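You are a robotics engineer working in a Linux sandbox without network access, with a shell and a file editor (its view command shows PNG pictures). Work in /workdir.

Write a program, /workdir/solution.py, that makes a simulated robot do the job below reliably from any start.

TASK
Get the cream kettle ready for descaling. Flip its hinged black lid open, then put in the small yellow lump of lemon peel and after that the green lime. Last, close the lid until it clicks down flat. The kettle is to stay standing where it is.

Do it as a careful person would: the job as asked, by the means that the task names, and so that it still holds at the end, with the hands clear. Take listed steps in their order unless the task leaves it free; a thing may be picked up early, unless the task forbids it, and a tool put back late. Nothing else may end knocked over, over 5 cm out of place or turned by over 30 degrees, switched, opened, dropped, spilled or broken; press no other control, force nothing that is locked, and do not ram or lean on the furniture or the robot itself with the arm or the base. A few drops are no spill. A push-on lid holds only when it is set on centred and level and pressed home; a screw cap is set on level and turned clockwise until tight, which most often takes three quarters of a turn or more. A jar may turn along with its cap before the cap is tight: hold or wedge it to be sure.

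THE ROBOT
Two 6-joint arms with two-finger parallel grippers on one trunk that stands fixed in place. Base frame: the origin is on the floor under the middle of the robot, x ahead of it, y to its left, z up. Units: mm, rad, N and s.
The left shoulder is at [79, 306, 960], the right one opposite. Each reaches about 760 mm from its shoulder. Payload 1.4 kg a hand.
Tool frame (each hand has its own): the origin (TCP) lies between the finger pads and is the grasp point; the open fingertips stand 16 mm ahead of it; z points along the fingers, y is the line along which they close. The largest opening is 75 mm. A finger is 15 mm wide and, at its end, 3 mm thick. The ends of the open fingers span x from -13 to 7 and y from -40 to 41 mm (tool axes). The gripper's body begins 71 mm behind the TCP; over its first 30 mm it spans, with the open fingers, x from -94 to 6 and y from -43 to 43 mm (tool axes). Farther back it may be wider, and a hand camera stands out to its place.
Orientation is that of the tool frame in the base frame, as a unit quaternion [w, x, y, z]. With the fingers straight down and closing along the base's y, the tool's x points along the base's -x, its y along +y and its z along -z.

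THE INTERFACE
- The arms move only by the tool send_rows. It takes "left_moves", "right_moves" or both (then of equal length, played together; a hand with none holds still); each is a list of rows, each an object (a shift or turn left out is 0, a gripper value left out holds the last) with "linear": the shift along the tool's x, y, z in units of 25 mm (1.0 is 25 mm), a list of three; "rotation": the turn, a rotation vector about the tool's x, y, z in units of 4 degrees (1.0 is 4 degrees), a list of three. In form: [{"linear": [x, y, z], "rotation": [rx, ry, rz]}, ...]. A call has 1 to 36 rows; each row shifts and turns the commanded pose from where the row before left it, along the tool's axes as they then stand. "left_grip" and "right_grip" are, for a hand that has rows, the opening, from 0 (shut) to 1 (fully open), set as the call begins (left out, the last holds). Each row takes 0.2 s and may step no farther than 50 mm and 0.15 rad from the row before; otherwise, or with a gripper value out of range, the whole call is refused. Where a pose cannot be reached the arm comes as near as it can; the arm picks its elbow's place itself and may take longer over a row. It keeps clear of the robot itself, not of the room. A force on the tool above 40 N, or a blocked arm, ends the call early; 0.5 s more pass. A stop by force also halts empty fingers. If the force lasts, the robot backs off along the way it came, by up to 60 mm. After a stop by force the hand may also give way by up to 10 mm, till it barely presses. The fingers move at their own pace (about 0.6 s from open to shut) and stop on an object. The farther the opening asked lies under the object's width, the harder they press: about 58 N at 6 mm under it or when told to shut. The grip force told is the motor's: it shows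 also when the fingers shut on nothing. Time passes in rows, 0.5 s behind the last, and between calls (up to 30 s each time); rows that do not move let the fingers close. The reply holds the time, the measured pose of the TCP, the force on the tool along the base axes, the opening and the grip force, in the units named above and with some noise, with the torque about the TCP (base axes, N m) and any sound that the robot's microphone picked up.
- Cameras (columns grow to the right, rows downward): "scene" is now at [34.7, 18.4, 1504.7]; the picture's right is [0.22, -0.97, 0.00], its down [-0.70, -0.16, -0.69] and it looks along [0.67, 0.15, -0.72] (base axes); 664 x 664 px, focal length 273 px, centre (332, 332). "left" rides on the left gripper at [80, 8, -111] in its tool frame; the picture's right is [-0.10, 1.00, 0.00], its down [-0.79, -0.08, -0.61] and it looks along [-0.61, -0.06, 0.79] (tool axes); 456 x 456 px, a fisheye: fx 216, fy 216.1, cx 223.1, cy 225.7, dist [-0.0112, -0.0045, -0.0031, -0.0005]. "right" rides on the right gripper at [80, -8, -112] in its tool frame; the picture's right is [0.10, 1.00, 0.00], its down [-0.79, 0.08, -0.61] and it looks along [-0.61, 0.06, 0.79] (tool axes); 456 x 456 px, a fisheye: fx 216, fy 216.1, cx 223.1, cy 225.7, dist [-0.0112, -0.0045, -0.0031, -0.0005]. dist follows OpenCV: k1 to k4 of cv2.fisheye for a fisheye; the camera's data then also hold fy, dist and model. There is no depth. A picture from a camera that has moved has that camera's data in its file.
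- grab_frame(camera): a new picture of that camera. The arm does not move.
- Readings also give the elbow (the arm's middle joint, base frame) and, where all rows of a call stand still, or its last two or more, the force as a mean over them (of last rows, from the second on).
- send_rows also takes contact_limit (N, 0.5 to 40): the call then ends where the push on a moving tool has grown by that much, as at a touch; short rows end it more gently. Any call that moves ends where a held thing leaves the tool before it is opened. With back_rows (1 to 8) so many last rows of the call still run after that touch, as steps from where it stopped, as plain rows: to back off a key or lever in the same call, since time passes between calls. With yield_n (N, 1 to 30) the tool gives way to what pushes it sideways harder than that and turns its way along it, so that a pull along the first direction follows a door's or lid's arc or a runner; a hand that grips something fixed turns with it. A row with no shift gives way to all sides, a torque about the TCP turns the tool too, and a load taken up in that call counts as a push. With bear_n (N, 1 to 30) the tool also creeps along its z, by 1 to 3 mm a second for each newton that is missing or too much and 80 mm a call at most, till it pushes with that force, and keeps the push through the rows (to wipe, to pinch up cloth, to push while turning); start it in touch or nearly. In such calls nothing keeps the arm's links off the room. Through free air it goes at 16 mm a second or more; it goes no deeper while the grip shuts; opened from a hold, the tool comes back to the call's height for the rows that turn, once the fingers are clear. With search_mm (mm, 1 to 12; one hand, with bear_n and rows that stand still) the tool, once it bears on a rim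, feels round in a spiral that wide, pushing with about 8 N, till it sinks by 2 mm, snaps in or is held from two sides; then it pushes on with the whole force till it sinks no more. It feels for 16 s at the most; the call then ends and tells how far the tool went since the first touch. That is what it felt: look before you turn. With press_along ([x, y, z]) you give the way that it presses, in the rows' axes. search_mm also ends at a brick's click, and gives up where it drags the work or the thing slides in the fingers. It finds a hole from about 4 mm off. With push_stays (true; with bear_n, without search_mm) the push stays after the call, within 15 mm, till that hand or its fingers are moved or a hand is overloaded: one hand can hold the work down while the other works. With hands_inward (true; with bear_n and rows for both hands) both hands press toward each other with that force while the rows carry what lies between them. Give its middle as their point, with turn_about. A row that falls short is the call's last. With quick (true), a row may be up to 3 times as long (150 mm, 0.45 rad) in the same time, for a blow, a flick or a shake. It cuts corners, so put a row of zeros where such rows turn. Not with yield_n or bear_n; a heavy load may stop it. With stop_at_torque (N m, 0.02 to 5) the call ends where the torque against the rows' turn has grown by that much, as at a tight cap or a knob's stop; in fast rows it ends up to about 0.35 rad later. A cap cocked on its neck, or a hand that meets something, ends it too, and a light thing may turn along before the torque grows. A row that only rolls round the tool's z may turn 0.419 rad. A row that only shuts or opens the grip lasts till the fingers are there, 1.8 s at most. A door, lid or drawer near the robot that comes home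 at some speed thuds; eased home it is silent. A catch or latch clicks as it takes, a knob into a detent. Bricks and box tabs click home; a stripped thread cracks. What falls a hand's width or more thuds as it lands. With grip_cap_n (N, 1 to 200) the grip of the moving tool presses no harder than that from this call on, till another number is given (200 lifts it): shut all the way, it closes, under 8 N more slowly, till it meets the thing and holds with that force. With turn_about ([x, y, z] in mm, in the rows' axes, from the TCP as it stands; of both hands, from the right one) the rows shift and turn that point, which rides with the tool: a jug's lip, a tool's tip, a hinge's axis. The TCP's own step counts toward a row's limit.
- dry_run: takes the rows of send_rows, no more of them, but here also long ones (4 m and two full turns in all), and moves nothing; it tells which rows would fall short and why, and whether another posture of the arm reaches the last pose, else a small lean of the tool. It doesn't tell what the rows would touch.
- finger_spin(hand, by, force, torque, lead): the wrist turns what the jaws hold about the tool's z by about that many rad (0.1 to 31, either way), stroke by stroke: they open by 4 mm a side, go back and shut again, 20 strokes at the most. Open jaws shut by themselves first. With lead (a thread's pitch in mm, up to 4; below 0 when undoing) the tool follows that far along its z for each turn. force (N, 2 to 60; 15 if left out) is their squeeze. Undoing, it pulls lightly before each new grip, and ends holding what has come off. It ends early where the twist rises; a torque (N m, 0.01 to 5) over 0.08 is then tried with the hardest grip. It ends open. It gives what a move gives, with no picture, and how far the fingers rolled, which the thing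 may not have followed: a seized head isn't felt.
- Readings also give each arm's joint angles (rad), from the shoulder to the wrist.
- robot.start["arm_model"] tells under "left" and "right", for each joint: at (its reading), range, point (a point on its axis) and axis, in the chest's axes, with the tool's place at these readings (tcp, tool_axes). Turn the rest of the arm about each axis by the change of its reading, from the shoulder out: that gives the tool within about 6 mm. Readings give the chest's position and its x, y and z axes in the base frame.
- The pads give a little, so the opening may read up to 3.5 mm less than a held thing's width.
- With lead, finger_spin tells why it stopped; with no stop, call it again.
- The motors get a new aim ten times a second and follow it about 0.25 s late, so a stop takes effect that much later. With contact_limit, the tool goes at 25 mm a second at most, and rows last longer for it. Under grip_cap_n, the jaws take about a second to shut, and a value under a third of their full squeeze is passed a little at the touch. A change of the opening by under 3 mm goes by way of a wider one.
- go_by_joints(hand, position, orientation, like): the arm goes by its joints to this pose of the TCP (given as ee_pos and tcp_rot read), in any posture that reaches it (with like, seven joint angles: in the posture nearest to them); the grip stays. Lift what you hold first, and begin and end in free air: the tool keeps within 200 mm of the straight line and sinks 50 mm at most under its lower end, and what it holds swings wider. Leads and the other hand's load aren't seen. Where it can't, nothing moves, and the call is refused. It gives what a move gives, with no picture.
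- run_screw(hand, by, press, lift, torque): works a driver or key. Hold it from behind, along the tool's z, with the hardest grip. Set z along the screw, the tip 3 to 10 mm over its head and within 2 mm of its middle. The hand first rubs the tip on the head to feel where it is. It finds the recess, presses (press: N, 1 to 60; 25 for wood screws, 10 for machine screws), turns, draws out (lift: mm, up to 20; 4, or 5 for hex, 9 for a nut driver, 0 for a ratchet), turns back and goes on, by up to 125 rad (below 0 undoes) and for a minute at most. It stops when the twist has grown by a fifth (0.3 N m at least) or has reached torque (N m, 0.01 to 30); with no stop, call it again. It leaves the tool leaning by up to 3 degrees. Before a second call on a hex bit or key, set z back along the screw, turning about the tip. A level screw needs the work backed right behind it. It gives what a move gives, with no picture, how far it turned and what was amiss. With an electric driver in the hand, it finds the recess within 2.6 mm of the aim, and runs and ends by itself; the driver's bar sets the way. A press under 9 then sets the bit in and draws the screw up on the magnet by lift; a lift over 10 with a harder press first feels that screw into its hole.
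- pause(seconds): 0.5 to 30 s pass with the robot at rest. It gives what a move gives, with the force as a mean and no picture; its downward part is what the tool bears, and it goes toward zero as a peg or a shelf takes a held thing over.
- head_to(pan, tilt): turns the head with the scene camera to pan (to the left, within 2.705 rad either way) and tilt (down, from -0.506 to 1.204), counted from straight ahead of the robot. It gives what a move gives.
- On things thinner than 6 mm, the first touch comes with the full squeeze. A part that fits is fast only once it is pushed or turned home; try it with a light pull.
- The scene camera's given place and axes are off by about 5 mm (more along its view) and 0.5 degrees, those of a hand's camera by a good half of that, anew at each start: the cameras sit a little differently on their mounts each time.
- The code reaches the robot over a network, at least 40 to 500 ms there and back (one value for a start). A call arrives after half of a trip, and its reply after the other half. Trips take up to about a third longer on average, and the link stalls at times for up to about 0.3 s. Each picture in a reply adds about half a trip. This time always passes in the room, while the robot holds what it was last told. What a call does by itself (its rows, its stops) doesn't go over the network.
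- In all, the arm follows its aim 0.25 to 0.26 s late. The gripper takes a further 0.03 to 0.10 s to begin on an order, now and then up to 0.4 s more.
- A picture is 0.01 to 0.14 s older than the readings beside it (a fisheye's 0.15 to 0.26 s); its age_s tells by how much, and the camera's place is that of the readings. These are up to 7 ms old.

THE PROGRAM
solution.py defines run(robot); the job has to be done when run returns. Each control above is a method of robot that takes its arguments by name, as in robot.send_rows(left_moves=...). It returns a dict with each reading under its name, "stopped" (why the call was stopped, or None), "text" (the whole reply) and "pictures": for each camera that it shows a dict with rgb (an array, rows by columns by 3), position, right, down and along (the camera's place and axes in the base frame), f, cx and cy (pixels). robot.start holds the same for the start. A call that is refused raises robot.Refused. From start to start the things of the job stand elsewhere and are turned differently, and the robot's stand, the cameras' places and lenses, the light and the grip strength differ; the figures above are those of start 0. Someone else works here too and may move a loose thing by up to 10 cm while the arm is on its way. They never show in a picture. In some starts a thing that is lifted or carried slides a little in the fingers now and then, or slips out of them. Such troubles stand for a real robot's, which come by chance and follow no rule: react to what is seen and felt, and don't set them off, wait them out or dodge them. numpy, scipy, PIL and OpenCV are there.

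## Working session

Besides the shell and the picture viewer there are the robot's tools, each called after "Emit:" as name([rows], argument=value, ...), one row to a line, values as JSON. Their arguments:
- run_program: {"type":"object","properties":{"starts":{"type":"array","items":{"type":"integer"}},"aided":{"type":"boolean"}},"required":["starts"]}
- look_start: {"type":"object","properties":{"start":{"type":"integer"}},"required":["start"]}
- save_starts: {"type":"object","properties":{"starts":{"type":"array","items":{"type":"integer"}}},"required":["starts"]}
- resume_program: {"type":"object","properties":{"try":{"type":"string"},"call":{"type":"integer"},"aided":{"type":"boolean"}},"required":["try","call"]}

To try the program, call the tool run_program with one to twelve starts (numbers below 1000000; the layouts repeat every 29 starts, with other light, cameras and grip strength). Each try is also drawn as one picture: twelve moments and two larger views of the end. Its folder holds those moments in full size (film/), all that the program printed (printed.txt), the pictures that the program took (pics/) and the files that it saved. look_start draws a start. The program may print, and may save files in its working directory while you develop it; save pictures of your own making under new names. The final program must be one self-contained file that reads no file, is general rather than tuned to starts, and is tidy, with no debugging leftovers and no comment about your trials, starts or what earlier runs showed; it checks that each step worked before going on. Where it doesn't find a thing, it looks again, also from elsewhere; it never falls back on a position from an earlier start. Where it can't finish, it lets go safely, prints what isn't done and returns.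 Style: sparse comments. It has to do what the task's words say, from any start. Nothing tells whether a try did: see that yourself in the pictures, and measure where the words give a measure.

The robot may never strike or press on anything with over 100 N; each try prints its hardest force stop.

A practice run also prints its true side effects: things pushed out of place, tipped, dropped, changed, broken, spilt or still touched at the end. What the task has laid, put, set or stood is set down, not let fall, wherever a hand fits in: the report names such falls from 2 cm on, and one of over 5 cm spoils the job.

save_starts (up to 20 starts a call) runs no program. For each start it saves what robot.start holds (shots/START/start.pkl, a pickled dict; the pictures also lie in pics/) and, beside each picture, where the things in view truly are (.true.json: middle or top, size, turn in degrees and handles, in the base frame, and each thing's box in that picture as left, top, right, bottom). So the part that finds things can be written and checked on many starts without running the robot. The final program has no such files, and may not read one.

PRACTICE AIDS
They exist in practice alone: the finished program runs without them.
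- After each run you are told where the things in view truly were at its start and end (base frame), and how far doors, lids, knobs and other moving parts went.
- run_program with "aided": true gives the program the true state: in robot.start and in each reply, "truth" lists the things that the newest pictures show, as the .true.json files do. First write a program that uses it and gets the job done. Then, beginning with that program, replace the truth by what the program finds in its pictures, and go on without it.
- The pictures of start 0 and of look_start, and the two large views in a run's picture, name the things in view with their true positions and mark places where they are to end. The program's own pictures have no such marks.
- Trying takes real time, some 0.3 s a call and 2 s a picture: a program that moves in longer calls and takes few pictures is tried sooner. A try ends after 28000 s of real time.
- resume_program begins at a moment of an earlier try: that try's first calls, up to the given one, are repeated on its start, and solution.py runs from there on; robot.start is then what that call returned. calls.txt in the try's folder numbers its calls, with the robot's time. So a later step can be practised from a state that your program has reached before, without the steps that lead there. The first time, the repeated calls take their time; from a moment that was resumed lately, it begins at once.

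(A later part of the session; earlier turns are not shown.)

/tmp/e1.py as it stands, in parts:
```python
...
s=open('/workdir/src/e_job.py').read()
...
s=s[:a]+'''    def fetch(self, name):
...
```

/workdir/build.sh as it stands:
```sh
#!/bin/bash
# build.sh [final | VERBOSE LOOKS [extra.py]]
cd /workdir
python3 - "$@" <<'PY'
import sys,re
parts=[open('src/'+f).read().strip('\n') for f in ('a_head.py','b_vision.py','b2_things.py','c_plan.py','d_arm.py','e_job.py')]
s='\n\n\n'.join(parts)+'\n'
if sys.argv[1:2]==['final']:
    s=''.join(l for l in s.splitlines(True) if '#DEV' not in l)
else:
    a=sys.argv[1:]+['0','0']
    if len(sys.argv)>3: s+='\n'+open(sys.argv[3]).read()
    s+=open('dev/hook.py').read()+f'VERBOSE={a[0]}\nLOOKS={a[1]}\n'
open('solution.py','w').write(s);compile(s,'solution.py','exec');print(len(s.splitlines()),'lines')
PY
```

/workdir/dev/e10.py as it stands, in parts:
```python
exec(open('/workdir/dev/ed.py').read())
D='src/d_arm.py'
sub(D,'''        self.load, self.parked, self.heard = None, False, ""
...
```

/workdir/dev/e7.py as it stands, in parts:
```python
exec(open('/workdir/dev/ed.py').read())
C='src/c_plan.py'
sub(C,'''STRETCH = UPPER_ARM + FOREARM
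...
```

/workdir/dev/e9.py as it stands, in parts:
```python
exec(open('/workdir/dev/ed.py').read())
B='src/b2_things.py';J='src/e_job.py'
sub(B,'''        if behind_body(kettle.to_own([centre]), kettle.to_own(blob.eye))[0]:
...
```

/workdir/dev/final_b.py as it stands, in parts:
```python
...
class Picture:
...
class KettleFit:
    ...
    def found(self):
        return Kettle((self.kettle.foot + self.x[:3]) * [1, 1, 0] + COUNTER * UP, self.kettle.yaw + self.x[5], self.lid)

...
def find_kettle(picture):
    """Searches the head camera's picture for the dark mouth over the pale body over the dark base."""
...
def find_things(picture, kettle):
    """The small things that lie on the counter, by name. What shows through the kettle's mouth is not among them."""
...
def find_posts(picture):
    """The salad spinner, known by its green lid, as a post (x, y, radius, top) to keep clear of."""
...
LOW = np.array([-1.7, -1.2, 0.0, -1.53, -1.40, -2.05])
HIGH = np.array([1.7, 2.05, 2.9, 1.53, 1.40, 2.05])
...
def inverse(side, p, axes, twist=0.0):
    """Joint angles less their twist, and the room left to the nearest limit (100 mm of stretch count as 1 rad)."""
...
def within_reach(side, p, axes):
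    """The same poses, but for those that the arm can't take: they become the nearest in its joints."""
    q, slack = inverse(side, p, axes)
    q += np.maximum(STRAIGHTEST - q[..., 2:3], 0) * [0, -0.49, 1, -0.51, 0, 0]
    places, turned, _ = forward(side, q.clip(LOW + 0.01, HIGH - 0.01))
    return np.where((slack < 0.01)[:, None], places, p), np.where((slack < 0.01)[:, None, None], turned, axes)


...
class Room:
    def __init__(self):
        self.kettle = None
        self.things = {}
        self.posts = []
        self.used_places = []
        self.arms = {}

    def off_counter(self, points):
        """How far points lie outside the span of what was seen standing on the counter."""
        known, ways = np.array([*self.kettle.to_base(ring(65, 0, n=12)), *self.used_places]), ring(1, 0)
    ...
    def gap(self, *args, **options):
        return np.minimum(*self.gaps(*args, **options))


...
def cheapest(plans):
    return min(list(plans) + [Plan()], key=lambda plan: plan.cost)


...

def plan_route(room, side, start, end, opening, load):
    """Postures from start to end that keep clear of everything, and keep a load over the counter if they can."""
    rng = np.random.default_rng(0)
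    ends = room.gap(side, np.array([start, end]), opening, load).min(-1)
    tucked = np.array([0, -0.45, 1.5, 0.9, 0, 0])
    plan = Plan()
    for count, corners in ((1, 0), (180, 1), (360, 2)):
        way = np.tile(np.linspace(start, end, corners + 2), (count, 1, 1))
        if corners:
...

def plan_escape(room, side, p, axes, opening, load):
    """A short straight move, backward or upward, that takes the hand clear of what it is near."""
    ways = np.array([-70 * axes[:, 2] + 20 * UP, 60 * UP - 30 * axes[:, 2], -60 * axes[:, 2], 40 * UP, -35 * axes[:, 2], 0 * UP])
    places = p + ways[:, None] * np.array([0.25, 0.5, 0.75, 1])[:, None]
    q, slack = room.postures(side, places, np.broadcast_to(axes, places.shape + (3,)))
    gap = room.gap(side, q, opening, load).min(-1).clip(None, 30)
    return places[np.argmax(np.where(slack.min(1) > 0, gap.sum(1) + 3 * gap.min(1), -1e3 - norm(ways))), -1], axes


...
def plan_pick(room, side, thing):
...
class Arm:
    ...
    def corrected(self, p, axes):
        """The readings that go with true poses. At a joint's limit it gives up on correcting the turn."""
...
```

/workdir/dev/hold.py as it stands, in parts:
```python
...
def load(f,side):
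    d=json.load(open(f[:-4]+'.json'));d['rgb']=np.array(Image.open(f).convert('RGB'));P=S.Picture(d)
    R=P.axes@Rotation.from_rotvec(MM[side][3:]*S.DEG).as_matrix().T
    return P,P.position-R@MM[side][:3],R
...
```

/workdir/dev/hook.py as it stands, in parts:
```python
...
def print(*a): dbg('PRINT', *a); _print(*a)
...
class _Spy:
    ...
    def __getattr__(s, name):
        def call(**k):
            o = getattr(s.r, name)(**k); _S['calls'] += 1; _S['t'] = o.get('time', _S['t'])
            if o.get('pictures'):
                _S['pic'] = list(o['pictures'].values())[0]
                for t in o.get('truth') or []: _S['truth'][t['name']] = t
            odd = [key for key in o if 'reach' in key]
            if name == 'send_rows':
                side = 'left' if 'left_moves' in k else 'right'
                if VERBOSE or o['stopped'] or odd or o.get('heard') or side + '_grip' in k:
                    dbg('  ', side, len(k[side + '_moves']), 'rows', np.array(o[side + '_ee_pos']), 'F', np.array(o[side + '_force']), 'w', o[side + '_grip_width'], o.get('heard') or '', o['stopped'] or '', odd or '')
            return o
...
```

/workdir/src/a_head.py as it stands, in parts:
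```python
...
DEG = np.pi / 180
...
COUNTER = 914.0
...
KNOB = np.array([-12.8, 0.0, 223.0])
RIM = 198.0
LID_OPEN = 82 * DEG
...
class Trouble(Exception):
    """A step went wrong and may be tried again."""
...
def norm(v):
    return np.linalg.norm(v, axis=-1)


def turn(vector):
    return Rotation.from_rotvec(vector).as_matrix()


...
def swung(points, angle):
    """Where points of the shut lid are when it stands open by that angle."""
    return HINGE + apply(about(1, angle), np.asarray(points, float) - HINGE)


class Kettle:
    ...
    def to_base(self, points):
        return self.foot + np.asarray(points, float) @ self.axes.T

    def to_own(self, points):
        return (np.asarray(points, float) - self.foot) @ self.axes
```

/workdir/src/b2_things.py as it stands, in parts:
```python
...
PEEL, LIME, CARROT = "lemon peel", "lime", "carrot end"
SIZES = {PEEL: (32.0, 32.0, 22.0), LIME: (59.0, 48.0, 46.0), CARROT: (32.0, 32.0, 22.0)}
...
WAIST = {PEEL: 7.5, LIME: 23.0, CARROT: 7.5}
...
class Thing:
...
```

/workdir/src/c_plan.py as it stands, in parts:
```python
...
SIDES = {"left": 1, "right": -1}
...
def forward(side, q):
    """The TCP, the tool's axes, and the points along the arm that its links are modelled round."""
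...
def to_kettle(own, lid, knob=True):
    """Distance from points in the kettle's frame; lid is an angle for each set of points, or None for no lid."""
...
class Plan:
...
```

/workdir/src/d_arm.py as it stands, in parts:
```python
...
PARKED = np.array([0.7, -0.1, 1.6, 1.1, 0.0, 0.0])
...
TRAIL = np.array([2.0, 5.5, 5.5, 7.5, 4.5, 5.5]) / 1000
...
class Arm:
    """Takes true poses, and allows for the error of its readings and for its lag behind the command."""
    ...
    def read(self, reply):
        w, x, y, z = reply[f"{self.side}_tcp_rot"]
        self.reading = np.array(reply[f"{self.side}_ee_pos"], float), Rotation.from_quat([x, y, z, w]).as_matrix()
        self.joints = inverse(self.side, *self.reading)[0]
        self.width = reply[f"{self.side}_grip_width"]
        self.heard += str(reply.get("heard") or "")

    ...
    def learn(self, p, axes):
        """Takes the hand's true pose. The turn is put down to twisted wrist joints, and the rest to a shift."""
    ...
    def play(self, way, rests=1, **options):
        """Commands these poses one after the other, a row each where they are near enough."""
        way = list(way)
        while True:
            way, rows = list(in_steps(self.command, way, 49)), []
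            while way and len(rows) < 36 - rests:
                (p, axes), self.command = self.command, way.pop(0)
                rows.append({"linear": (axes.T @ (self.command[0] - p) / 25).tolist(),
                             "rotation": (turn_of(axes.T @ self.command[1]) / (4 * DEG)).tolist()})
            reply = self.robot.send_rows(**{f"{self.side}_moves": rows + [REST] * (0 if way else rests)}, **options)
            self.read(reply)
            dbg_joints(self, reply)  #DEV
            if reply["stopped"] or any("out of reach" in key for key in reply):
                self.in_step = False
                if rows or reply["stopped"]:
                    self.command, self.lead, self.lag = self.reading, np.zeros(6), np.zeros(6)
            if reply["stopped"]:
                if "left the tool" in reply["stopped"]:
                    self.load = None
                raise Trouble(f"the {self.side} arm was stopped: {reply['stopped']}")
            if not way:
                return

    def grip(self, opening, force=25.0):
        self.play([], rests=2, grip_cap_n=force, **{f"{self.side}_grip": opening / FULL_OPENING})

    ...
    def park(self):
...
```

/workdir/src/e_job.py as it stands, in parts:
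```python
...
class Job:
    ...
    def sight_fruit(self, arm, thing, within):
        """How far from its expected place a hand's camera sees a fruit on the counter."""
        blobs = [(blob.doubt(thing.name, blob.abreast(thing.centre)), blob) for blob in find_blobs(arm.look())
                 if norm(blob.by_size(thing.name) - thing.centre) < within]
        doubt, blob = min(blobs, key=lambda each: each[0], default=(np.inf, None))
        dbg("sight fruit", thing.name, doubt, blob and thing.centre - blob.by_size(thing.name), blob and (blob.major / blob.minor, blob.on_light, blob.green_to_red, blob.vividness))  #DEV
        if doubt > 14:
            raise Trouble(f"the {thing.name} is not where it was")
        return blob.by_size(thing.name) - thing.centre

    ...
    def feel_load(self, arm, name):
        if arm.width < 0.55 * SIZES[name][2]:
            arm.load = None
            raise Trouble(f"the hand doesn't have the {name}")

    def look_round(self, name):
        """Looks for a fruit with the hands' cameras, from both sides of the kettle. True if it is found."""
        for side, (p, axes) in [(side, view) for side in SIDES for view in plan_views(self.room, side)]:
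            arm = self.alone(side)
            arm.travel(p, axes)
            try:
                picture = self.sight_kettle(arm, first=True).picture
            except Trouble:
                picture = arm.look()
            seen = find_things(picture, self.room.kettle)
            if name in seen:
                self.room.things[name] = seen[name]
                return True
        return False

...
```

```bash
cd /workdir; cmp solution.py dev/final_b.py && echo same; ls runs/042_start337/pics | grep png | tr '\n' ' '; echo; tail -45 runs/042_start337/calls.txt | tr '\n' ';'
```

```text
same
000_left.png 000_right.png 000_scene.png 007_scene.png 010_left.png 012_left.png 020_left.png 025_scene.png 028_left.png 031_left.png 034_left.png 038_left.png 040_left.png 043_left.png 048_left.png 051_left.png 054_left.png 060_left.png 066_left.png 069_left.png 071_left.png 081_scene.png 084_right.png 087_right.png 091_right.png 095_right.png 098_right.png 103_right.png 107_right.png 110_right.png 115_right.png 117_right.png 120_right.png 124_right.png 126_right.png 128_right.png 134_right.png 137_right.png 145_scene.png 146_scene.png 147_scene.png 148_scene.png 149_scene.png 150_scene.png 151_scene.png 152_scene.png 
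81 177.1 s send_rows;82 177.3 s grab_frame;83 185.5 s send_rows;84 186.9 s send_rows;85 187.1 s grab_frame;86 188.8 s send_rows;87 189.9 s send_rows;88 190.2 s grab_frame;89 191.9 s send_rows;90 193.1 s send_rows;91 199.9 s send_rows;92 200.1 s grab_frame;93 201.9 s send_rows;94 202.2 s grab_frame;95 203.9 s send_rows;96 205.1 s send_rows;97 205.3 s grab_frame;98 207.1 s send_rows;99 213.8 s send_rows;100 214.1 s grab_frame;101 218.1 s send_rows;102 218.4 s grab_frame;103 220.1 s send_rows;104 220.4 s grab_frame;105 222.2 s send_rows;106 223.3 s send_rows;107 224.5 s send_rows;108 226.0 s send_rows;109 226.3 s grab_frame;110 228.6 s send_rows;111 231.4 s send_rows;112 231.7 s grab_frame;113 238.1 s send_rows;114 241.5 s send_rows;115 242.9 s send_rows;116 245.4 s send_rows;117 251.0 s send_rows;118 251.2 s grab_frame;119 252.7 s grab_frame;120 258.4 s grab_frame;121 264.3 s grab_frame;122 270.3 s grab_frame;123 276.4 s grab_frame;124 281.9 s grab_frame;125 287.5 s grab_frame;
```

View /workdir/runs/042_start337/film.png

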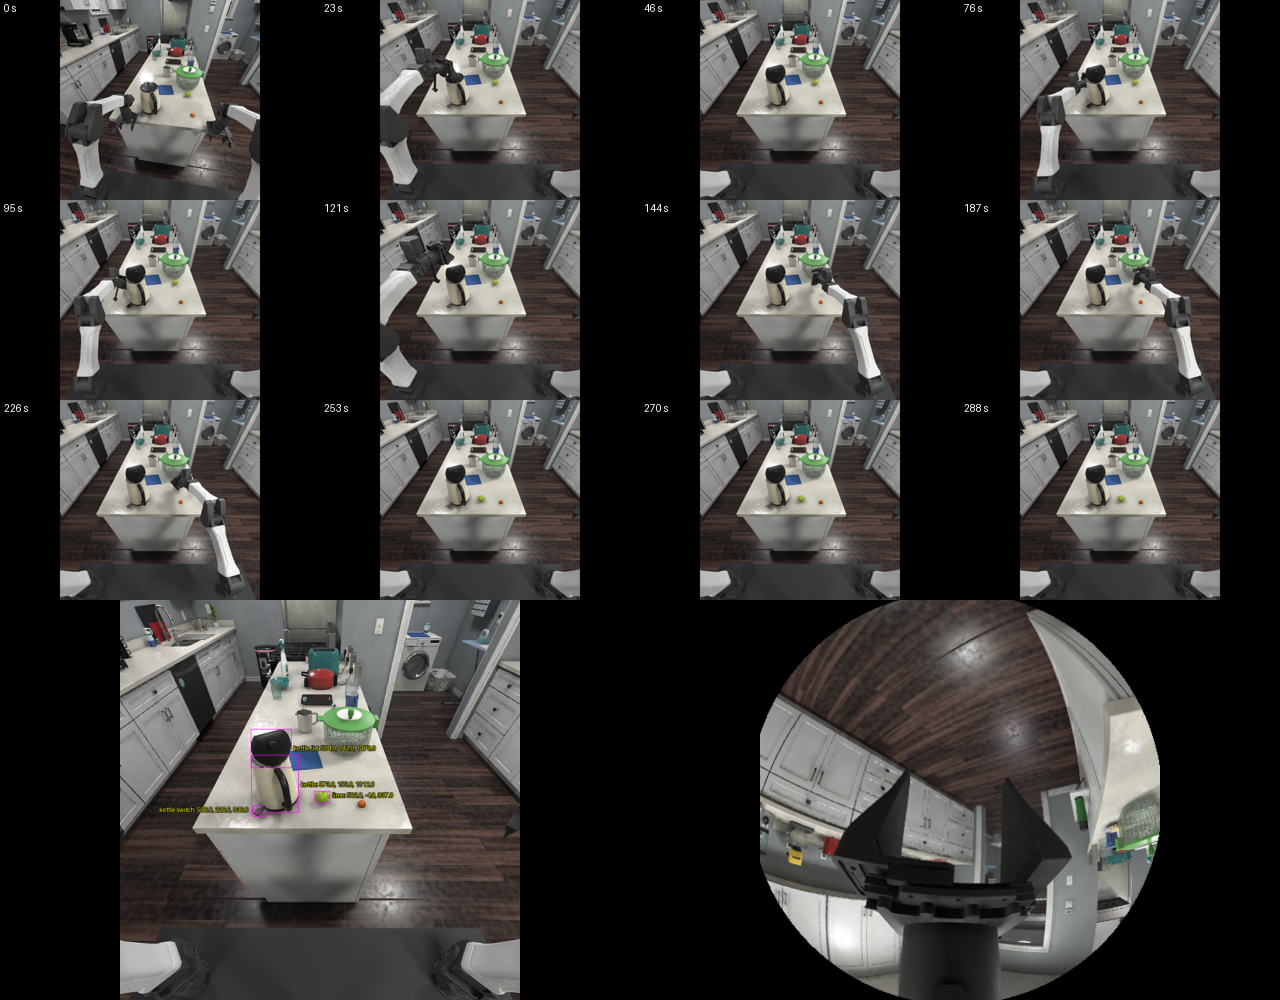

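```bash
cd /workdir; ls dev; cat > dev/r337.py <<'E'
import sys,glob,json,pickle,numpy as np,cv2,time
from PIL import Image
sys.path.insert(0,'dev')
import importlib
S=importlib.import_module(sys.argv[1])
np.set_printoptions(precision=2,suppress=True,linewidth=200)
def pic(f):
    d=json.load(open(f[:-4]+'.json'));d['rgb']=np.array(Image.open(f).convert('RGB'));return S.Picture(d)
class A(S.Arm):
    def __init__(s,side,room): s.side=side;s.room=room;s.twist=np.zeros(6);s.shift=np.zeros(3);s.parked=True
run='runs/042_start337/pics/'
room=S.Room();room.arms={s:A(s,room) for s in S.SIDES}
for f in ('007','145'):
    P=pic(run+f+'_scene.png');room.kettle=S.find_kettle(P).found();room.things=S.find_things(P,room.kettle);room.used_places+=[t.centre for t in room.things.values()]
room.posts=S.find_posts(P)
print(room.kettle.foot,room.kettle.yaw/S.DEG,room.kettle.lid/S.DEG,{n:t.centre for n,t in room.things.items()},room.posts)
rng=np.random.default_rng(1);arm=room.arms['left']
for k in range(24):
    arm.twist[3:]=rng.normal(size=3)*0.05*(k>0);arm.shift=rng.normal(size=3)*7*(k>0)
    plan=S.plan_pick(room,'left',room.things[S.LIME])
    if plan.cost==np.inf: print('no pick');continue
    end=S.inverse('left',*S.within_reach('left',*arm.corrected(plan.hover,plan.axes)))[0][0]
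    t=time.time();r=S.plan_route(room,'left',S.PARKED,end,plan.opening,None)
    print(k,'pick %.2f'%plan.cost,'end',end,'gap %.0f'%room.gap('left',end,plan.opening).min(),'route %.2f'%r.cost,len(getattr(r,'corners',[])),'%.1fs'%(time.time()-t))
E
python3 dev/r337.py final_b
```

```text
base.py
bundle.py
crops.py
e1.py
e10.py
e2.py
e3.py
e4.py
e5.py
e6.py
e7.py
e8.py
e9.py
ed.py
final_a.py
final_b.py
finger.pkl
hold.py
hook.py
j.py
kin.py
lg.py
lib.py
m0.png
m1.png
m2.png
m5.pkl
mont.py
mounts.pkl
mv.py
o1.py
o2.py
plan0.py
poses.pkl
route.py
sc.py
shape.pkl
shape.py
sheet.py
sm.py
summ.py
t1.py
t_carry.py
t_col.py
t_dist.py
t_drop.py
t_edge.py
t_err.py
t_false.py
t_fruit.py
t_fruit2.py
t_fs.py
t_hook.py
t_mount.py
t_mount2.py
t_mount3.py
t_offs.py
t_offs2.py
t_one.py
t_plan.py
t_push.py
t_scene.py
t_scene2.py
t_tab.py
t_things.py
t_touch.py
t_two.py
t_v2.py
t_v3.py
t_v4.py
t_views.py
truecam.pkl
v.png
view.py
x_collect.py
x_dist.py
x_edge.py
x_gbj.py
x_grip.py
x_hook.py
x_joint.py
x_osc.py
x_park.py
x_peel.py
x_round.py
x_swing.py
z.png
zoom.py
[603.75 166.83 914.  ] 208.38389444174769 81.16370584594254 {'lime': array([584.05,  -7.04, 937.  ]), 'carrot end': array([ 561.71, -158.52,  921.5 ])} [(986.3770141601562, -133.8086700439453, 146.8084259033203, 1104.0)]
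0 pick 0.97 end [-0.61  0.58  1.18  0.56  0.19  0.09] gap 25 route inf 0 0.6s
1 pick 0.96 end [-0.61  0.57  1.21  0.57  0.16  0.07] gap 25 route inf 0 0.6s
2 pick 0.96 end [-0.61  0.56  1.2   0.6   0.2   0.11] gap 25 route inf 0 0.7s
3 pick 1.00 end [-0.62  0.61  1.16  0.59  0.21  0.08] gap 25 route inf 0 0.7s
4 pick 0.99 end [-0.61  0.59  1.17  0.7   0.28  0.1 ] gap 25 route 5.48 4 0.7s
5 pick 0.82 end [-0.61  0.61  1.09  0.58  0.23 -0.03] gap 26 route inf 0 0.7s
6 pick 0.96 end [-0.59  0.55  1.2   0.59  0.26  0.09] gap 25 route inf 0 0.7s
7 pick 0.98 end [-0.61  0.58  1.17  0.58  0.23  0.1 ] gap 25 route inf 0 0.7s
8 pick 1.03 end [-0.53  0.59  1.15  0.53 -0.04 -0.02] gap 20 route inf 0 0.7s
9 pick 0.95 end [-0.57  0.64  1.02  0.68  0.2  -0.06] gap 26 route inf 0 0.7s
10 pick 1.03 end [-0.52  0.59  1.15  0.56 -0.02  0.05] gap 20 route inf 0 0.6s
11 pick 1.00 end [-0.62  0.6   1.15  0.57  0.16  0.16] gap 25 route inf 0 0.6s
12 pick 0.96 end [-0.61  0.55  1.18  0.63  0.15  0.08] gap 25 route inf 0 0.6s
13 pick 0.95 end [-0.57  0.63  1.01  0.75  0.17 -0.05] gap 26 route inf 0 0.6s
14 pick 0.97 end [-0.61  0.59  1.18  0.51  0.16  0.12] gap 25 route inf 0 0.6s
15 pick 1.06 end [-0.54  0.58  1.11  0.57 -0.   -0.  ] gap 20 route inf 0 0.6s
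16 pick 0.88 end [-0.58  0.64  1.06  0.7   0.16  0.05] gap 26 route inf 0 0.6s
17 pick 0.97 end [-0.6   0.55  1.18  0.59  0.15  0.04] gap 25 route inf 0 0.6s
18 pick 0.95 end [-0.59  0.65  1.03  0.61  0.17  0.01] gap 26 route inf 0 0.6s
19 pick 0.86 end [-0.58  0.63  1.07  0.69  0.15  0.01] gap 26 route inf 0 0.6s
20 pick 1.03 end [-0.57  0.58  1.15  0.5   0.1   0.1 ] gap 20 route inf 0 0.6s
21 pick 0.97 end [-0.6   0.58  1.19  0.61  0.15  0.14] gap 25 route 5.68 4 0.6s
22 pick 1.01 end [-0.52  0.57  1.16  0.59 -0.02  0.02] gap 20 route inf 0 0.6s
23 pick 0.86 end [-0.6   0.62  1.06  0.71  0.23  0.02] gap 26 route inf 0 0.6s
```

```bash
cd /workdir; nproc; free -g | head -2; cp -r src src_v5; cat dev/ed.py; cat dev/t_tab.py | head -40; python3 - <<'E'
import json,glob
print(json.dumps(json.load(open('shots/1000/pics/000_scene.true.json')))[:1500] if glob.glob('shots/1000/pics/000_scene.true.json') else glob.glob('shots/1000/**',recursive=True))
E
```

```text
2
               total        used        free      shared  buff/cache   available
Mem:               3           0           3           0           0           3
def sub(f,a,b,n=1):
    f='/workdir/'+f;s=open(f).read();assert s.count(a)>=1,(f,a);open(f,'w').write(s.replace(a,b) if n==0 else s.replace(a,b,n))
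exec(open('/workdir/dev/lib.py').read());use('t_plan')
def one(i):
    r=room_of(i);r.kettle.lid=LID_OPEN;s=f'{i:2d} K {xy(r.kettle.foot)} y{r.kettle.yaw/DEG:.0f} C {xy(r.things[CARROT].centre) if CARROT in r.things else ""}'
    for n in (PEEL,LIME):
        s+=f' | {xy(r.things[n].centre) if n in r.things else None}'
        if n not in r.things: continue
        for sd in SIDES:
            a=plan_pick(r,sd,n);b=plan_drop(r,sd,np.append(HOLDS[n][0],SIZES[n][0]/2),30 if n==PEEL else 45)
            s+=f' {sd[0]} {a.cost:.1f}+{b.cost:.1f}'.replace('inf','x')
    return s
if __name__=='__main__':
    print('\n'.join(Pool(2).map(one,list(map(int,sys.argv[1:])) or range(29))))
{"time_s": 0.0, "things": [{"name": "kettle lid", "centre": [434.0, 79.0, 1113.0], "handles": [[432.0, 95.0, 1136.0]], "moves": "turns", "axis": [1.0, 0.07, 0.0], "pivot": [437.0, 21.0, 1113.0], "now": -0.0, "shut_open": [0.0, 82.0], "box": [254, 254, 315, 300]}, {"name": "lemon peel", "centre": [378.0, 228.0, 925.0], "size": [32.0, 32.0, 22.0], "yaw": -115.0, "tilt": 0, "foot_top_z": [914.0, 936.0], "box": [216, 351, 232, 366]}, {"name": "kettle", "centre": [435.0, 51.0, 1012.0], "size": [219.0, 156.0, 196.0], "yaw": -86.0, "tilt": 0, "foot_top_z": [914.0, 1110.0], "handles": [[442.0, -43.0, 1027.0]], "box": [234, 265, 350, 367]}, {"name": "lime", "centre": [530.0, -216.0, 937.0], "size": [59.0, 48.0, 46.0], "yaw": -164.0, "tilt": 0, "foot_top_z": [914.0, 960.0], "box": [401, 290, 423, 311]}, {"name": "kettle switch", "centre": [341.0, 20.0, 936.0], "handles": [[336.0, 17.0, 940.0]], "moves": "turns", "axis": [0.56, -0.83, 0.0], "pivot": [373.0, 42.0, 936.0], "now": -0.0, "shut_open": [0.0, 14.0], "box": [306, 355, 325, 376]}, {"name": "carrot end", "centre": [410.0, -209.0, 925.0], "size": [32.0, 32.0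, 22.0], "yaw": 0.0, "tilt": 0, "foot_top_z": [914.0, 936.0], "box": [409, 336, 424, 350]}, {"name": "top snack drawer", "centre": [535.0, 115.0, 746.0], "handles": [[535.0, 368.0, 773.0]], "moves": "slides", "axis": [0.0, 1.0, 0.0], "now": 0.0, "shut_open": [0.0, 475.0], "box": [185, 399, 206, 416]}]}
```

```bash
cd /workdir; cat dev/lib.py | head -50; sed -n 1,30p dev/t_plan.py; ls shots | tr '\n' ' '
```

```text
import sys,pickle,json,time,glob,os
exec(''.join(open('/workdir/src/'+f).read() for f in ['a_head.py','b_vision.py','b2_things.py','c_plan.py']))
np.set_printoptions(precision=1,suppress=True,linewidth=170)
def load_pic(png):
    d=json.load(open(png[:-4]+'.json'));d['rgb']=cv2.imread(png)[:,:,::-1];return d
def sheet(T,cols,f='/workdir/dev/v.png'):
    T=list(T)
    while len(T)%cols:T.append(np.zeros_like(T[0]))
    cv2.imwrite(f,np.vstack([np.hstack(T[j:j+cols]) for j in range(0,len(T),cols)]))
def wrap(a): return (a+np.pi)%(2*np.pi)-np.pi
def draw(fit,size=900,half=None,top=False,tag=''):
    points,part,pixels,normals,miss,w=fit.debug
    sel=pixels[part<=NECK] if top else pixels
    c=(sel.min(0)+sel.max(0))/2;half=half or (sel.max(0)-sel.min(0)).max()/2+12;k=size/2/half
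    s=-1 if fit.picture.dist is not None else 1
    M=np.array([[s*k,0,size/2-s*k*c[0]],[0,s*k,size/2-s*k*c[1]]],float)
    im=cv2.warpAffine((255*(fit.picture.rgb[:,:,::-1]/255)**0.7).astype(np.uint8),M,(size,size),flags=cv2.INTER_CUBIC)
    for p,m,ww in zip(pixels,miss,w):
        cv2.circle(im,tuple(np.round(M@[p[0],p[1],1]).astype(int)),2,(0,255,0) if abs(m)<1.3 and ww>.3 else (0,0,255),-1)
    cv2.putText(im,tag+f' q{fit.quality:.2f}',(5,20),0,0.7,(0,255,255),2)
    return im
def fit_of(rec):
    pic=Picture(rec['data']);pic.usable=np.unpackbits(rec['usable'])[:pic.usable.size].reshape(pic.usable.shape)
    return KettleFit(pic,Kettle(*rec['kettle']),rec['pivot'],rec['spread'],rec['x'])
def use(name):
    exec(open('/workdir/dev/'+name+'.py').read().split("\nif __name__")[0],globals())
if 'LID_CLOUD' not in globals(): use('shape')
exec(open('/workdir/dev/lib.py').read())
from multiprocessing import Pool
def room_of(i):
    T={t['name']:t for t in json.load(open(f'/workdir/shots/{i}/pics/000_scene.true.json'))['things']}
    k=T['kettle'];y=k['yaw']*DEG
    r=Room();r.kettle=Kettle(np.array(k['centre'])-[31*np.cos(y),31*np.sin(y),98],y)
    r.things={n:Thing(n,[*t['centre'][:2],COUNTER+WAIST[n]],t['yaw']*DEG) for n,t in T.items() if n in SIZES}
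    r.arms={sd:Plan(side=sd,parked=True,twist=np.zeros(6),shift=np.zeros(3)) for sd in SIDES};r.used_places=[t.centre for t in r.things.values()]
    r.posts=find_posts(Picture(load_pic(f'/workdir/shots/{i}/pics/000_scene.png')))
    return r
def ang(R): 
    M=R;h=np.arctan2(M[1,2],M[0,2]);p=-np.arcsin(M[2,2]);L=aim(h,p).T@R
    return ','.join(map(str,np.round(np.degrees([h,p,np.arctan2(L[1,0],L[0,0])])).astype(int).tolist()))
def xy(p):return f'{p[0]:.0f},{p[1]:.0f}'
def one(i):
    r=room_of(i);t0=time.time();s=f'{i} K {xy(r.kettle.foot)} y{r.kettle.yaw/DEG:.0f} '
    a=cheapest(plan_knob(r,sd,LID_OPEN) for sd in SIDES)
    s+=f'knob {a.cost:.1f} '+(f'{a.side[0]} {np.round(np.array(a.hold[:3])/DEG).astype(int)}' if a.cost<99 else '')
    if a.cost>1.5:
        b=cheapest(plan_two_hands(r,sd) for sd in SIDES)
        s+=f' two {b.cost:.1f} '+(f'{b.lift.side[0]} {np.round(np.array(b.lift.hold)/DEG).astype(int)} {ang(b.axes)}' if b.cost<99 else '')
    r.kettle.lid=LID_OPEN
    if a.cost>1.5:
        b=cheapest(plan_hook(r,sd) for sd in SIDES);s+=f' hook {b.cost:.1f} '+(f'{b.side[0]} {np.array(b.hook)/DEG}' if b.cost<99 else '')
    for n,sd in((PEEL,'left'),(LIME,'right')):
        b=plan_pick(r,sd,n);s+=f' | {xy(r.things[n].centre)} {b.cost:.1f} '+(f'{ang(b.axes)} {b.opening:.0f}' if b.cost<99 else '')
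        b=plan_drop(r,sd,SIZES[n],HOLDS[n][0]);s+=f' drop {b.cost:.1f} '+(f'{ang(b.axes)} h{b.place[2]-RIM:.0f}' if b.cost<99 else '')
    return s+f' {time.time()-t0:.0f}s'
if __name__=='__main__':
    print('\n'.join(Pool(2).map(one,list(map(int,sys.argv[1:])) or range(29))))
0 1 10 1000 1001 1002 1003 1004 1005 1006 1007 1008 1009 1010 1011 1012 1013 1014 1015 1016 1017 1018 1019 1020 1021 1022 1023 1024 1025 1026 1027 1028 1029 1030 1031 1032 1033 1034 1035 1036 1037 1038 1039 1040 1041 1042 1043 1044 1045 1046 1047 1048 1049 1050 1051 1052 1053 1054 1055 1056 1057 1058 1059 1060 1061 1062 1063 1064 1065 1066 1067 1068 1069 1070 1071 1072 1073 1074 1075 1076 1077 1078 1079 11 12 13 14 15 16 17 18 19 2 20 21 22 23 24 25 26 27 28 3 4 5 6 7 8 9 
```

```bash
cd /workdir; cat > dev/fake.py <<'E'
"""Kinematic stand-in for the robot: finds dead ends in the planning. usage: fake.py SRC MODE SEED [layouts]"""
import os
os.environ['OMP_NUM_THREADS']=os.environ['OPENBLAS_NUM_THREADS']='1'
import sys,json,time,pickle,copy,traceback,collections
from multiprocessing import Pool
SRC,MODE,SEED=sys.argv[1],sys.argv[2],int(sys.argv[3])
exec(''.join(l for f in ['a_head.py','b_vision.py','b2_things.py','c_plan.py','d_arm.py','e_job.py'] for l in open(f'/workdir/{SRC}/'+f).read().splitlines(True)+['\n'] if '#DEV' not in l))
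cv2.setNumThreads(1)
np.set_printoptions(precision=0,suppress=True,linewidth=200)
def load_pic(png):
    d=json.load(open(png[:-4]+'.json'));d['rgb']=cv2.imread(png)[:,:,::-1];return d
class World:
    Refused=type('Refused',(Exception,),{})
    def __init__(s,i,seed):
        s.rng=rng=np.random.default_rng([i,seed]);s.log=[];s.calls=0;s.travelling=False;s.mingap=99
        T={t['name']:t for t in json.load(open(f'/workdir/shots/{i}/pics/000_scene.true.json'))['things']}
        k=T['kettle'];y=k['yaw']*DEG;r=s.room=Room();r.kettle=Kettle(np.array(k['centre'])-[31*np.cos(y),31*np.sin(y),98],y)
        r.things={n:Thing(n,[*t['centre'][:2],COUNTER+WAIST[n]],t['yaw']*DEG) for n,t in T.items() if n in SIZES}
        r.arms={sd:Plan(side=sd,parked=True,twist=rng.normal(size=6)*[.004,.008,.01,.04,.04,.04],shift=np.zeros(3)) for sd in SIDES}
        r.posts=find_posts(Picture(load_pic(f'/workdir/shots/{i}/pics/000_scene.png')))
        d=T.get('top snack drawer',{'centre':[585,115]})['centre'];s.box=np.array([[d[0]-215,d[1]-500],[1e4,d[1]+205]])
        s.q={sd:PARKED*[SIDES[sd],1,1,1,1,1] for sd in SIDES};s.cmd={sd:forward(sd,s.q[sd])[:2] for sd in SIDES}
        s.w={sd:75. for sd in SIDES};s.held={sd:None for sd in SIDES};s.inside=[]
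        s.victim=[PEEL,LIME][int(rng.integers(2))];s.pending=MODE!='plain'
        s.start=dict(s.reply(),pictures={})
    def reply(s,**more):
        o=dict(stopped=None,heard='click');o.update(more)
        for sd in SIDES:
            p,R,_=forward(sd,s.q[sd]);x,y,z,w=Rotation.from_matrix(R).as_quat()
            o.update({sd+'_ee_pos':p,sd+'_tcp_rot':[w,x,y,z],sd+'_grip_width':s.w[sd]})
        return o
    def true(s,sd): return forward(sd,s.q[sd]+s.room.arms[sd].twist)[:2]
    def head_to(s,**k): pass
    def go_by_joints(s,hand,position,orientation):
        w,x,y,z=orientation;s.cmd[hand]=np.array(position),Rotation.from_quat([x,y,z,w]).as_matrix();s.q[hand]=inverse(hand,*s.cmd[hand])[0];return s.reply()
    def scatter(s,name,p,lo,hi):
        for _ in range(300):
            a=s.rng.uniform(0,7);c=np.array([p[0],p[1],COUNTER+WAIST[name]])+s.rng.uniform(lo,hi)*np.array([np.cos(a),np.sin(a),0])
            c[:2]=c[:2].clip(*s.box);r=SIZES[name][0]/2
            if to_kettle(s.room.kettle.to_own(c[None]),None)[0]>r+10 and all(norm(t.centre-c)>r+t.size[0]/2+10 for n,t in s.room.things.items() if n!=name) and all(norm(c[:2]-q[:2])>q[2]+r for q in s.room.posts): break
            hi+=1
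        s.room.things[name]=Thing(name,c,s.rng.uniform(0,7));s.log.append(f'{name[:4]}->{c[:2]}')
    def send_rows(s,**k):
        s.calls+=1;sd='left' if 'left_moves' in k else 'right'
        if sd+'_grip' in k:
            w=k[sd+'_grip']*75;p,R=s.true(sd);h=s.held[sd]
            if h and w>s.w[sd]:
                s.held[sd]=None
                if h[0]!='knob':
                    c=p+R@h[1]
                    if c[2]>COUNTER+RIM and norm((c-s.room.kettle.foot)[:2])<42: s.inside.append(h[0])
                    else:
                        if c[2]>COUNTER+45: s.log.append(f'FALL {c}')
                        s.room.things[h[0]]=Thing(h[0],[*(c[:2]+s.rng.normal(size=2)*3),COUNTER+WAIST[h[0]]],s.rng.uniform(0,7))
            elif not h and w==0 and 'grip_cap_n' in k:
                if norm(s.room.kettle.to_base(swung(KNOB,s.job.room.kettle.lid))-p)<22: s.held[sd]=('knob',0,22)
                for n,t in list(s.room.things.items()):
                    if norm(t.centre-p)<24: s.held[sd]=(n,R.T@(t.centre-p)*[1,0,1],30 if n==PEEL else s.rng.uniform(44,53));del s.room.things[n]
            s.w[sd]=s.held[sd][2] if s.held[sd] else w
        for i,row in enumerate(k[sd+'_moves']):
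            p,R=s.cmd[sd];s.cmd[sd]=p+R@np.array(row['linear'])*25,R@turn(np.array(row.get('rotation',[0,0,0]))*4*DEG)
            aimq=inverse(sd,*s.cmd[sd])[0];old=s.q[sd];s.q[sd]=np.clip(old,aimq-TRAIL,aimq+TRAIL)
            h=s.held[sd]
            if s.travelling:
                s.room.kettle.lid=s.job.room.kettle.lid
                g=s.room.gap(sd,np.linspace(old,s.q[sd],4),s.w[sd],None if not h or h[0]=='knob' else np.append(h[1],SIZES[h[0]][0]/2),other=False).min()
                s.mingap=min(s.mingap,g)
                if MODE=='slip' and s.pending and h and h[0]==s.victim and s.rng.uniform()<0.12:
                    s.pending=False;s.held[sd]=None;s.w[sd]=0;s.scatter(h[0],s.true(sd)[0],0,120);s.cmd[sd]=forward(sd,s.q[sd])[:2]
                    return s.reply(stopped='the held thing left the tool')
        return s.reply()
_travel=Arm.travel
def travel(self,*a,**k):
    self.robot.travelling=True
    try: _travel(self,*a,**k)
    finally: self.robot.travelling=False
Arm.travel=travel;Arm.look=lambda self:None
_Job=Job
class Job(_Job):
    def __init__(s,robot): _Job.__init__(s,robot);robot.job=s;s.bias=robot.rng.normal(size=3)*[4,4,0]
    def survey(s):
        for arm in s.arms.values(): arm.park()
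        W=s.robot;lid=LID_OPEN if s.room.kettle and s.room.kettle.lid>65*DEG else 0.
        s.room.kettle=Kettle(W.room.kettle.foot+s.bias+W.rng.normal(size=3)*[.7,.7,0],W.room.kettle.yaw+W.rng.normal()*0.01,lid)
        s.room.things={n:Thing(n,t.centre+s.bias+W.rng.normal(size=3)*[1.5,1.5,0],t.yaw) for n,t in W.room.things.items()}
        s.room.used_places+=[t.centre for t in s.room.things.values()];s.room.posts=W.room.posts
    def sight_kettle(s,arm,first=False,lid_spread=0):
        p,R=s.robot.true(arm.side);arm.learn(p+s.bias+s.robot.rng.normal(size=3),turn(s.robot.rng.normal(size=3)*0.008)@R)
        return Plan(lid=s.room.kettle.lid,picture=None)
    def lid_seen_by(s,arm): return s.room.kettle.lid
    def sight_fruit(s,arm,thing,within):
        W=s.robot
        if MODE=='move' and W.pending and thing.name==W.victim: W.pending=False;W.scatter(thing.name,W.room.things[thing.name].centre,40,100)
        if within==60: W.room.things[thing.name].centre+=s.pull*W.rng.uniform(.3,1);W.log.append('drag')
        p,R=W.true(arm.side);b,B=arm.pose;off=b+B@R.T@(W.room.things[thing.name].centre-p)+W.rng.normal(size=3)*1.5-thing.centre
        if norm(off)>within: raise Trouble(f'the {thing.name} is not where it was')
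        return off
    def drag(s,arm,thing,plan): s.pull=plan.pull;_Job.drag(s,arm,thing,plan)
    def set_down(s,arm,spot): s.robot.log.append(f'lay {spot.centre[:2]}');_Job.set_down(s,arm,spot)
    def sight_load(s,arm,name,picture):
        if s.robot.held[arm.side]: arm.load[:3]=s.robot.held[arm.side][1]
        s.feel_load(arm,name)
    def look_round(s,name): return False
_print=print
def one(a):
    global print
    i,seed=a;W=World(i,seed);print=lambda t:W.log.append(t.replace('Trouble: ','!')[:60]);t=time.process_time()
    try: run(W)
    except Exception: W.log.append(traceback.format_exc()[-400:])
    ok=W.log[-1].startswith('Done') and W.inside==[PEEL,LIME]
    log=[f'{k}x{n}' if n>1 else k for k,n in ((k,len(list(g))) for k,g in itertools.groupby(W.log[:-1] if ok else W.log))]
    return f"{'ok  ' if ok else 'FAIL'} {i}/{seed} {time.process_time()-t:.0f}s {W.calls}c gap {W.mingap:.0f} "+'; '.join(log)
if __name__=='__main__':
    jobs=[(int(x.split('/')[0]),int(x.split('/')[1]) if '/' in x else SEED) for x in sys.argv[4:]] or [(i,SEED) for i in range(29)]
    for line in Pool(2).imap(one,jobs): _print(line,flush=True)
E
timeout 550 python3 dev/fake.py src_v5 plain 0 0 18 8 4 18/1 18/2
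```

```text
FAIL 0/0 0s 1c gap 99 .py", line 75, in travel
    try: _travel(self,*a,**k)
         ~~~~~~~^^^^^^^^^^^^^
  File "<string>", line 1250, in travel
  File "<string>", line 1202, in drive
  File "<string>", line 1179, in play
  File "/workdir/dev/fake.py", line 65, in send_rows
    s.room.kettle.lid=s.job.room.kettle.lid
                      ^^^^^^^^^^^^^^^^^^^^^
AttributeError: 'NoneType' object has no attribute 'lid'

FAIL 18/0 0s 1c gap 99 .py", line 75, in travel
    try: _travel(self,*a,**k)
         ~~~~~~~^^^^^^^^^^^^^
  File "<string>", line 1250, in travel
  File "<string>", line 1202, in drive
  File "<string>", line 1179, in play
  File "/workdir/dev/fake.py", line 65, in send_rows
    s.room.kettle.lid=s.job.room.kettle.lid
                      ^^^^^^^^^^^^^^^^^^^^^
AttributeError: 'NoneType' object has no attribute 'lid'

FAIL 8/0 0s 1c gap 99 .py", line 75, in travel
    try: _travel(self,*a,**k)
         ~~~~~~~^^^^^^^^^^^^^
  File "<string>", line 1250, in travel
  File "<string>", line 1202, in drive
  File "<string>", line 1179, in play
  File "/workdir/dev/fake.py", line 65, in send_rows
    s.room.kettle.lid=s.job.room.kettle.lid
                      ^^^^^^^^^^^^^^^^^^^^^
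AttributeError: 'NoneType' object has no attribute 'lid'

FAIL 4/0 0s 1c gap 99 .py", line 75, in travel
    try: _travel(self,*a,**k)
         ~~~~~~~^^^^^^^^^^^^^
  File "<string>", line 1250, in travel
  File "<string>", line 1202, in drive
  File "<string>", line 1179, in play
  File "/workdir/dev/fake.py", line 65, in send_rows
    s.room.kettle.lid=s.job.room.kettle.lid
                      ^^^^^^^^^^^^^^^^^^^^^
AttributeError: 'NoneType' object has no attribute 'lid'

FAIL 18/1 0s 1c gap 99 .py", line 75, in travel
    try: _travel(self,*a,**k)
         ~~~~~~~^^^^^^^^^^^^^
  File "<string>", line 1250, in travel
  File "<string>", line 1202, in drive
  File "<string>", line 1179, in play
  File "/workdir/dev/fake.py", line 65, in send_rows
    s.room.kettle.lid=s.job.room.kettle.lid
                      ^^^^^^^^^^^^^^^^^^^^^
AttributeError: 'NoneType' object has no attribute 'lid'

FAIL 18/2 0s 1c gap 99 .py", line 75, in travel
    try: _travel(self,*a,**k)
         ~~~~~~~^^^^^^^^^^^^^
  File "<string>", line 1250, in travel
  File "<string>", line 1202, in drive
  File "<string>", line 1179, in play
  File "/workdir/dev/fake.py", line 65, in send_rows
    s.room.kettle.lid=s.job.room.kettle.lid
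                      ^^^^^^^^^^^^^^^^^^^^^
AttributeError: 'NoneType' object has no attribute 'lid'
```

```bash
cd /workdir; sed -i 's/            if s.travelling:/            if s.travelling and s.job.room.kettle:/; s/format_exc()\[-400:\]/format_exc()[-200:]/' dev/fake.py; timeout 550 python3 dev/fake.py src_v5 plain 0 0 18 8 4 18/1 18/2
```

```text
ok   0/0 10s 47c gap 22 
FAIL 18/0 41s 54c gap 4 dragx2; !the lime is not where it wasx3; !no hand can get at the limex4; Not done: put in the lime, close the lid.
ok   8/0 20s 61c gap 14 lay [ 576. -148.]; !there is no clear way for the left arm
ok   4/0 15s 53c gap 30 
ok   18/1 19s 76c gap 7 dragx4; lay [540.  -4.]
ok   18/2 24s 87c gap 3 dragx2; !no hand can get at the lemon peel; dragx4; lay [552. -40.]
```

```bash
cd /workdir; mkdir -p dev/out; for m in plain move; do python3 dev/fake.py src_v5 $m 1 > dev/out/v5_$m.txt 2>&1; done; grep -E 'FAIL|!' dev/out/v5_plain.txt | cut -c1-260; echo; grep -E 'FAIL|!(there|no hand|the (left|right))' dev/out/v5_move.txt | cut -c1-260
```

```text
ok   8/1 18s 63c gap 21 !the lime is not where it was; lay [ 540. -112.]

FAIL 18/1 20s 13c gap 13 lemo->[865. 247.]; !the lemon peel is not where it was; !no hand can get at the lemon peelx6; Not done: put in the lemon peel, put in the lime, close the 
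FAIL 23/1 20s 37c gap 33 lime->[ 825. -203.]; !the lime is not where it was; !no hand can get at the limex6; Not done: put in the lime, close the lid.
```

```bash
cd /workdir; diff -r src src_v5 && echo "src unchanged"; cat dev/out/v5_plain.txt | awk '{print $1,$2,$3,$6}' | tr '\n' ';'; echo; awk '{print $1,$2,$6}' dev/out/v5_move.txt | tr '\n' ';'
```

```text
src unchanged
ok 0/1 9s 23;ok 1/1 9s 33;ok 2/1 8s 18;ok 3/1 18s 23;ok 4/1 14s 34;ok 5/1 15s 29;ok 6/1 10s 36;ok 7/1 18s 23;ok 8/1 18s 21;ok 9/1 22s 39;ok 10/1 21s 27;ok 11/1 15s 28;ok 12/1 9s 20;ok 13/1 27s 38;ok 14/1 20s 12;ok 15/1 16s 25;ok 16/1 13s 27;ok 17/1 26s 30;ok 18/1 17s 7;ok 19/1 25s 38;ok 20/1 21s 23;ok 21/1 9s 23;ok 22/1 7s 31;ok 23/1 8s 33;ok 24/1 14s 33;ok 25/1 21s 27;ok 26/1 21s 25;ok 27/1 7s 14;ok 28/1 8s 38;
ok 0/1 21;ok 1/1 33;ok 2/1 18;ok 3/1 25;ok 4/1 33;ok 5/1 29;ok 6/1 37;ok 7/1 22;ok 8/1 20;ok 9/1 36;ok 10/1 27;ok 11/1 21;ok 12/1 20;ok 13/1 39;ok 14/1 16;ok 15/1 24;ok 16/1 28;ok 17/1 30;FAIL 18/1 13;ok 19/1 38;ok 20/1 24;ok 21/1 21;ok 22/1 32;FAIL 23/1 33;ok 24/1 28;ok 25/1 27;ok 26/1 24;ok 27/1 38;ok 28/1 41;
```

```bash
cd /workdir; python3 - <<'E'
s=open('src/c_plan.py').read()
a=s.index('def plan_route(');b=s.index('def plan_escape(')
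new='''def judge_ways(room, side, ways, opening, load):
    """For ways given by their corner postures: the cost, the clearance that is lacking, and how unsafe they are."""
    legs = ways.shape[1] - 1
    q = np.concatenate([np.linspace(ways[:, i], ways[:, i + 1], 48 // legs, endpoint=False, axis=1) for i in range(legs)]
                       + [ways[:, -1:]], 1)
    p, axes, _ = forward(side, q)
    slack = inverse(side, p, axes)[1]
    gap = np.concatenate([room.gap(side, part, opening, load).min(-1) for part in np.array_split(q, len(q) // 30 + 1)])
    wanted = np.minimum(*[gap[0, i] - 4 + 0.15 * norm(p - p[0, i]) for i in (0, -1)]).clip(None, 40)
    lack = np.maximum(wanted - gap, 0).max(1)
    danger = np.maximum(np.minimum(wanted, 12) - gap, 0) + 100 * np.maximum(min(*slack[0, [0, -1]], 0.05) - 0.02 - slack, 0)
    cost = norm(np.diff(ways, axis=1)).sum(1) + 0.15 * lack
    if load is not None:
        cost += np.sum(room.off_counter(p[:, 1:]) * norm(np.diff(p, axis=1)), 1) / 12000
    return cost, lack, danger.sum(1)


def plan_route(room, side, start, end, opening, load):
    """Postures from start to end that keep clear of everything, and keep a load over the counter if they can."""
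    tucked = np.array([-0.45, 1.5, 0.9])
    plan = Plan(lack=np.inf)
    # First the straight way, then random ones with one and two corners, then ever new variants of the best of these.
    for stage in range(18):
        if stage < 3:
            ways, spread = np.tile(np.linspace(start, end, stage + 2), (180 * stage or 1, 1, 1)), 1.0
            ways[:, 1:-1, 1:4] += (tucked - ways[:, 1:-1, 1:4]) * room.random.uniform(size=(len(ways), stage, 1)) ** 2
        else:
            ways, spread = np.tile(ways[order[:8]], (15, 1, 1)), np.linspace(0, 0.8, 120)[:, None, None]
        corners = ways[:, 1:-1] + spread * room.random.normal(size=ways[:, 1:-1].shape) * [0.2, 0.15, 0.25, 0.25, 0.2, 0.2]
        ways[:, 1:-1] = corners.clip(LOW + [0, 0, 0.7, 0.1, 0.1, 0.1], HIGH - 0.1)
        cost, lack, danger = judge_ways(room, side, ways, opening, load)
        order = np.argsort(cost + 0.05 * danger)
        for best in order[danger[order] == 0][:1]:
            plan = cheapest([plan, Plan(cost[best], corners=ways[best], lack=lack[best])])
        if plan.lack < 3 and (load is None or stage >= 2):
            break
    return plan


'''
s=s[:a]+new+s[b:]
s=s.replace("""        self.arms = {}

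    def off_counter""","""        self.arms = {}
        self.random = np.random.default_rng(0)

    def off_counter""")
open('src/c_plan.py','w').write(s)
E
./build.sh final; cp solution.py dev/cand.py; cp dev/final_b.py solution.py; python3 dev/r337.py cand | cut -c1-120
```

```text
1689 lines
[603.75 166.83 914.  ] 208.38389444174769 81.16370584594254 {'lime': array([584.05,  -7.04, 937.  ]), 'carrot end': arra
0 pick 0.97 end [-0.61  0.58  1.18  0.56  0.19  0.09] gap 25 route 2.66 4 1.0s
1 pick 0.96 end [-0.61  0.57  1.21  0.57  0.16  0.07] gap 25 route 2.86 4 0.7s
2 pick 0.96 end [-0.61  0.56  1.2   0.6   0.2   0.11] gap 25 route 3.06 4 0.7s
3 pick 1.00 end [-0.62  0.61  1.16  0.59  0.21  0.08] gap 25 route 2.54 4 0.8s
4 pick 0.99 end [-0.61  0.59  1.17  0.7   0.28  0.1 ] gap 25 route 2.72 4 1.0s
5 pick 0.82 end [-0.61  0.61  1.09  0.58  0.23 -0.03] gap 26 route 2.92 4 0.8s
6 pick 0.96 end [-0.59  0.55  1.2   0.59  0.26  0.09] gap 25 route 2.39 4 0.8s
7 pick 0.98 end [-0.61  0.58  1.17  0.58  0.23  0.1 ] gap 25 route 3.30 4 0.8s
8 pick 1.03 end [-0.53  0.59  1.15  0.53 -0.04 -0.02] gap 20 route 3.04 4 1.0s
9 pick 0.95 end [-0.57  0.64  1.02  0.68  0.2  -0.06] gap 26 route 2.66 4 1.0s
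10 pick 1.03 end [-0.52  0.59  1.15  0.56 -0.02  0.05] gap 20 route 3.23 4 0.8s
11 pick 1.00 end [-0.62  0.6   1.15  0.57  0.16  0.16] gap 25 route 2.69 4 1.0s
12 pick 0.96 end [-0.61  0.55  1.18  0.63  0.15  0.08] gap 25 route 2.69 4 1.0s
13 pick 0.95 end [-0.57  0.63  1.01  0.75  0.17 -0.05] gap 26 route 3.24 4 0.8s
14 pick 0.97 end [-0.61  0.59  1.18  0.51  0.16  0.12] gap 25 route 2.92 4 0.7s
15 pick 1.06 end [-0.54  0.58  1.11  0.57 -0.   -0.  ] gap 20 route 2.90 4 0.9s
16 pick 0.88 end [-0.58  0.64  1.06  0.7   0.16  0.05] gap 26 route 2.69 4 1.0s
17 pick 0.97 end [-0.6   0.55  1.18  0.59  0.15  0.04] gap 25 route 3.07 4 0.8s
18 pick 0.95 end [-0.59  0.65  1.03  0.61  0.17  0.01] gap 26 route 3.07 4 0.6s
19 pick 0.86 end [-0.58  0.63  1.07  0.69  0.15  0.01] gap 26 route 3.11 4 0.8s
20 pick 1.03 end [-0.57  0.58  1.15  0.5   0.1   0.1 ] gap 20 route 3.05 4 1.1s
21 pick 0.97 end [-0.6   0.58  1.19  0.61  0.15  0.14] gap 25 route 2.66 4 1.0s
22 pick 1.01 end [-0.52  0.57  1.16  0.59 -0.02  0.02] gap 20 route 2.91 4 0.8s
23 pick 0.86 end [-0.6   0.62  1.06  0.71  0.23  0.02] gap 26 route 2.84 4 0.7s
```

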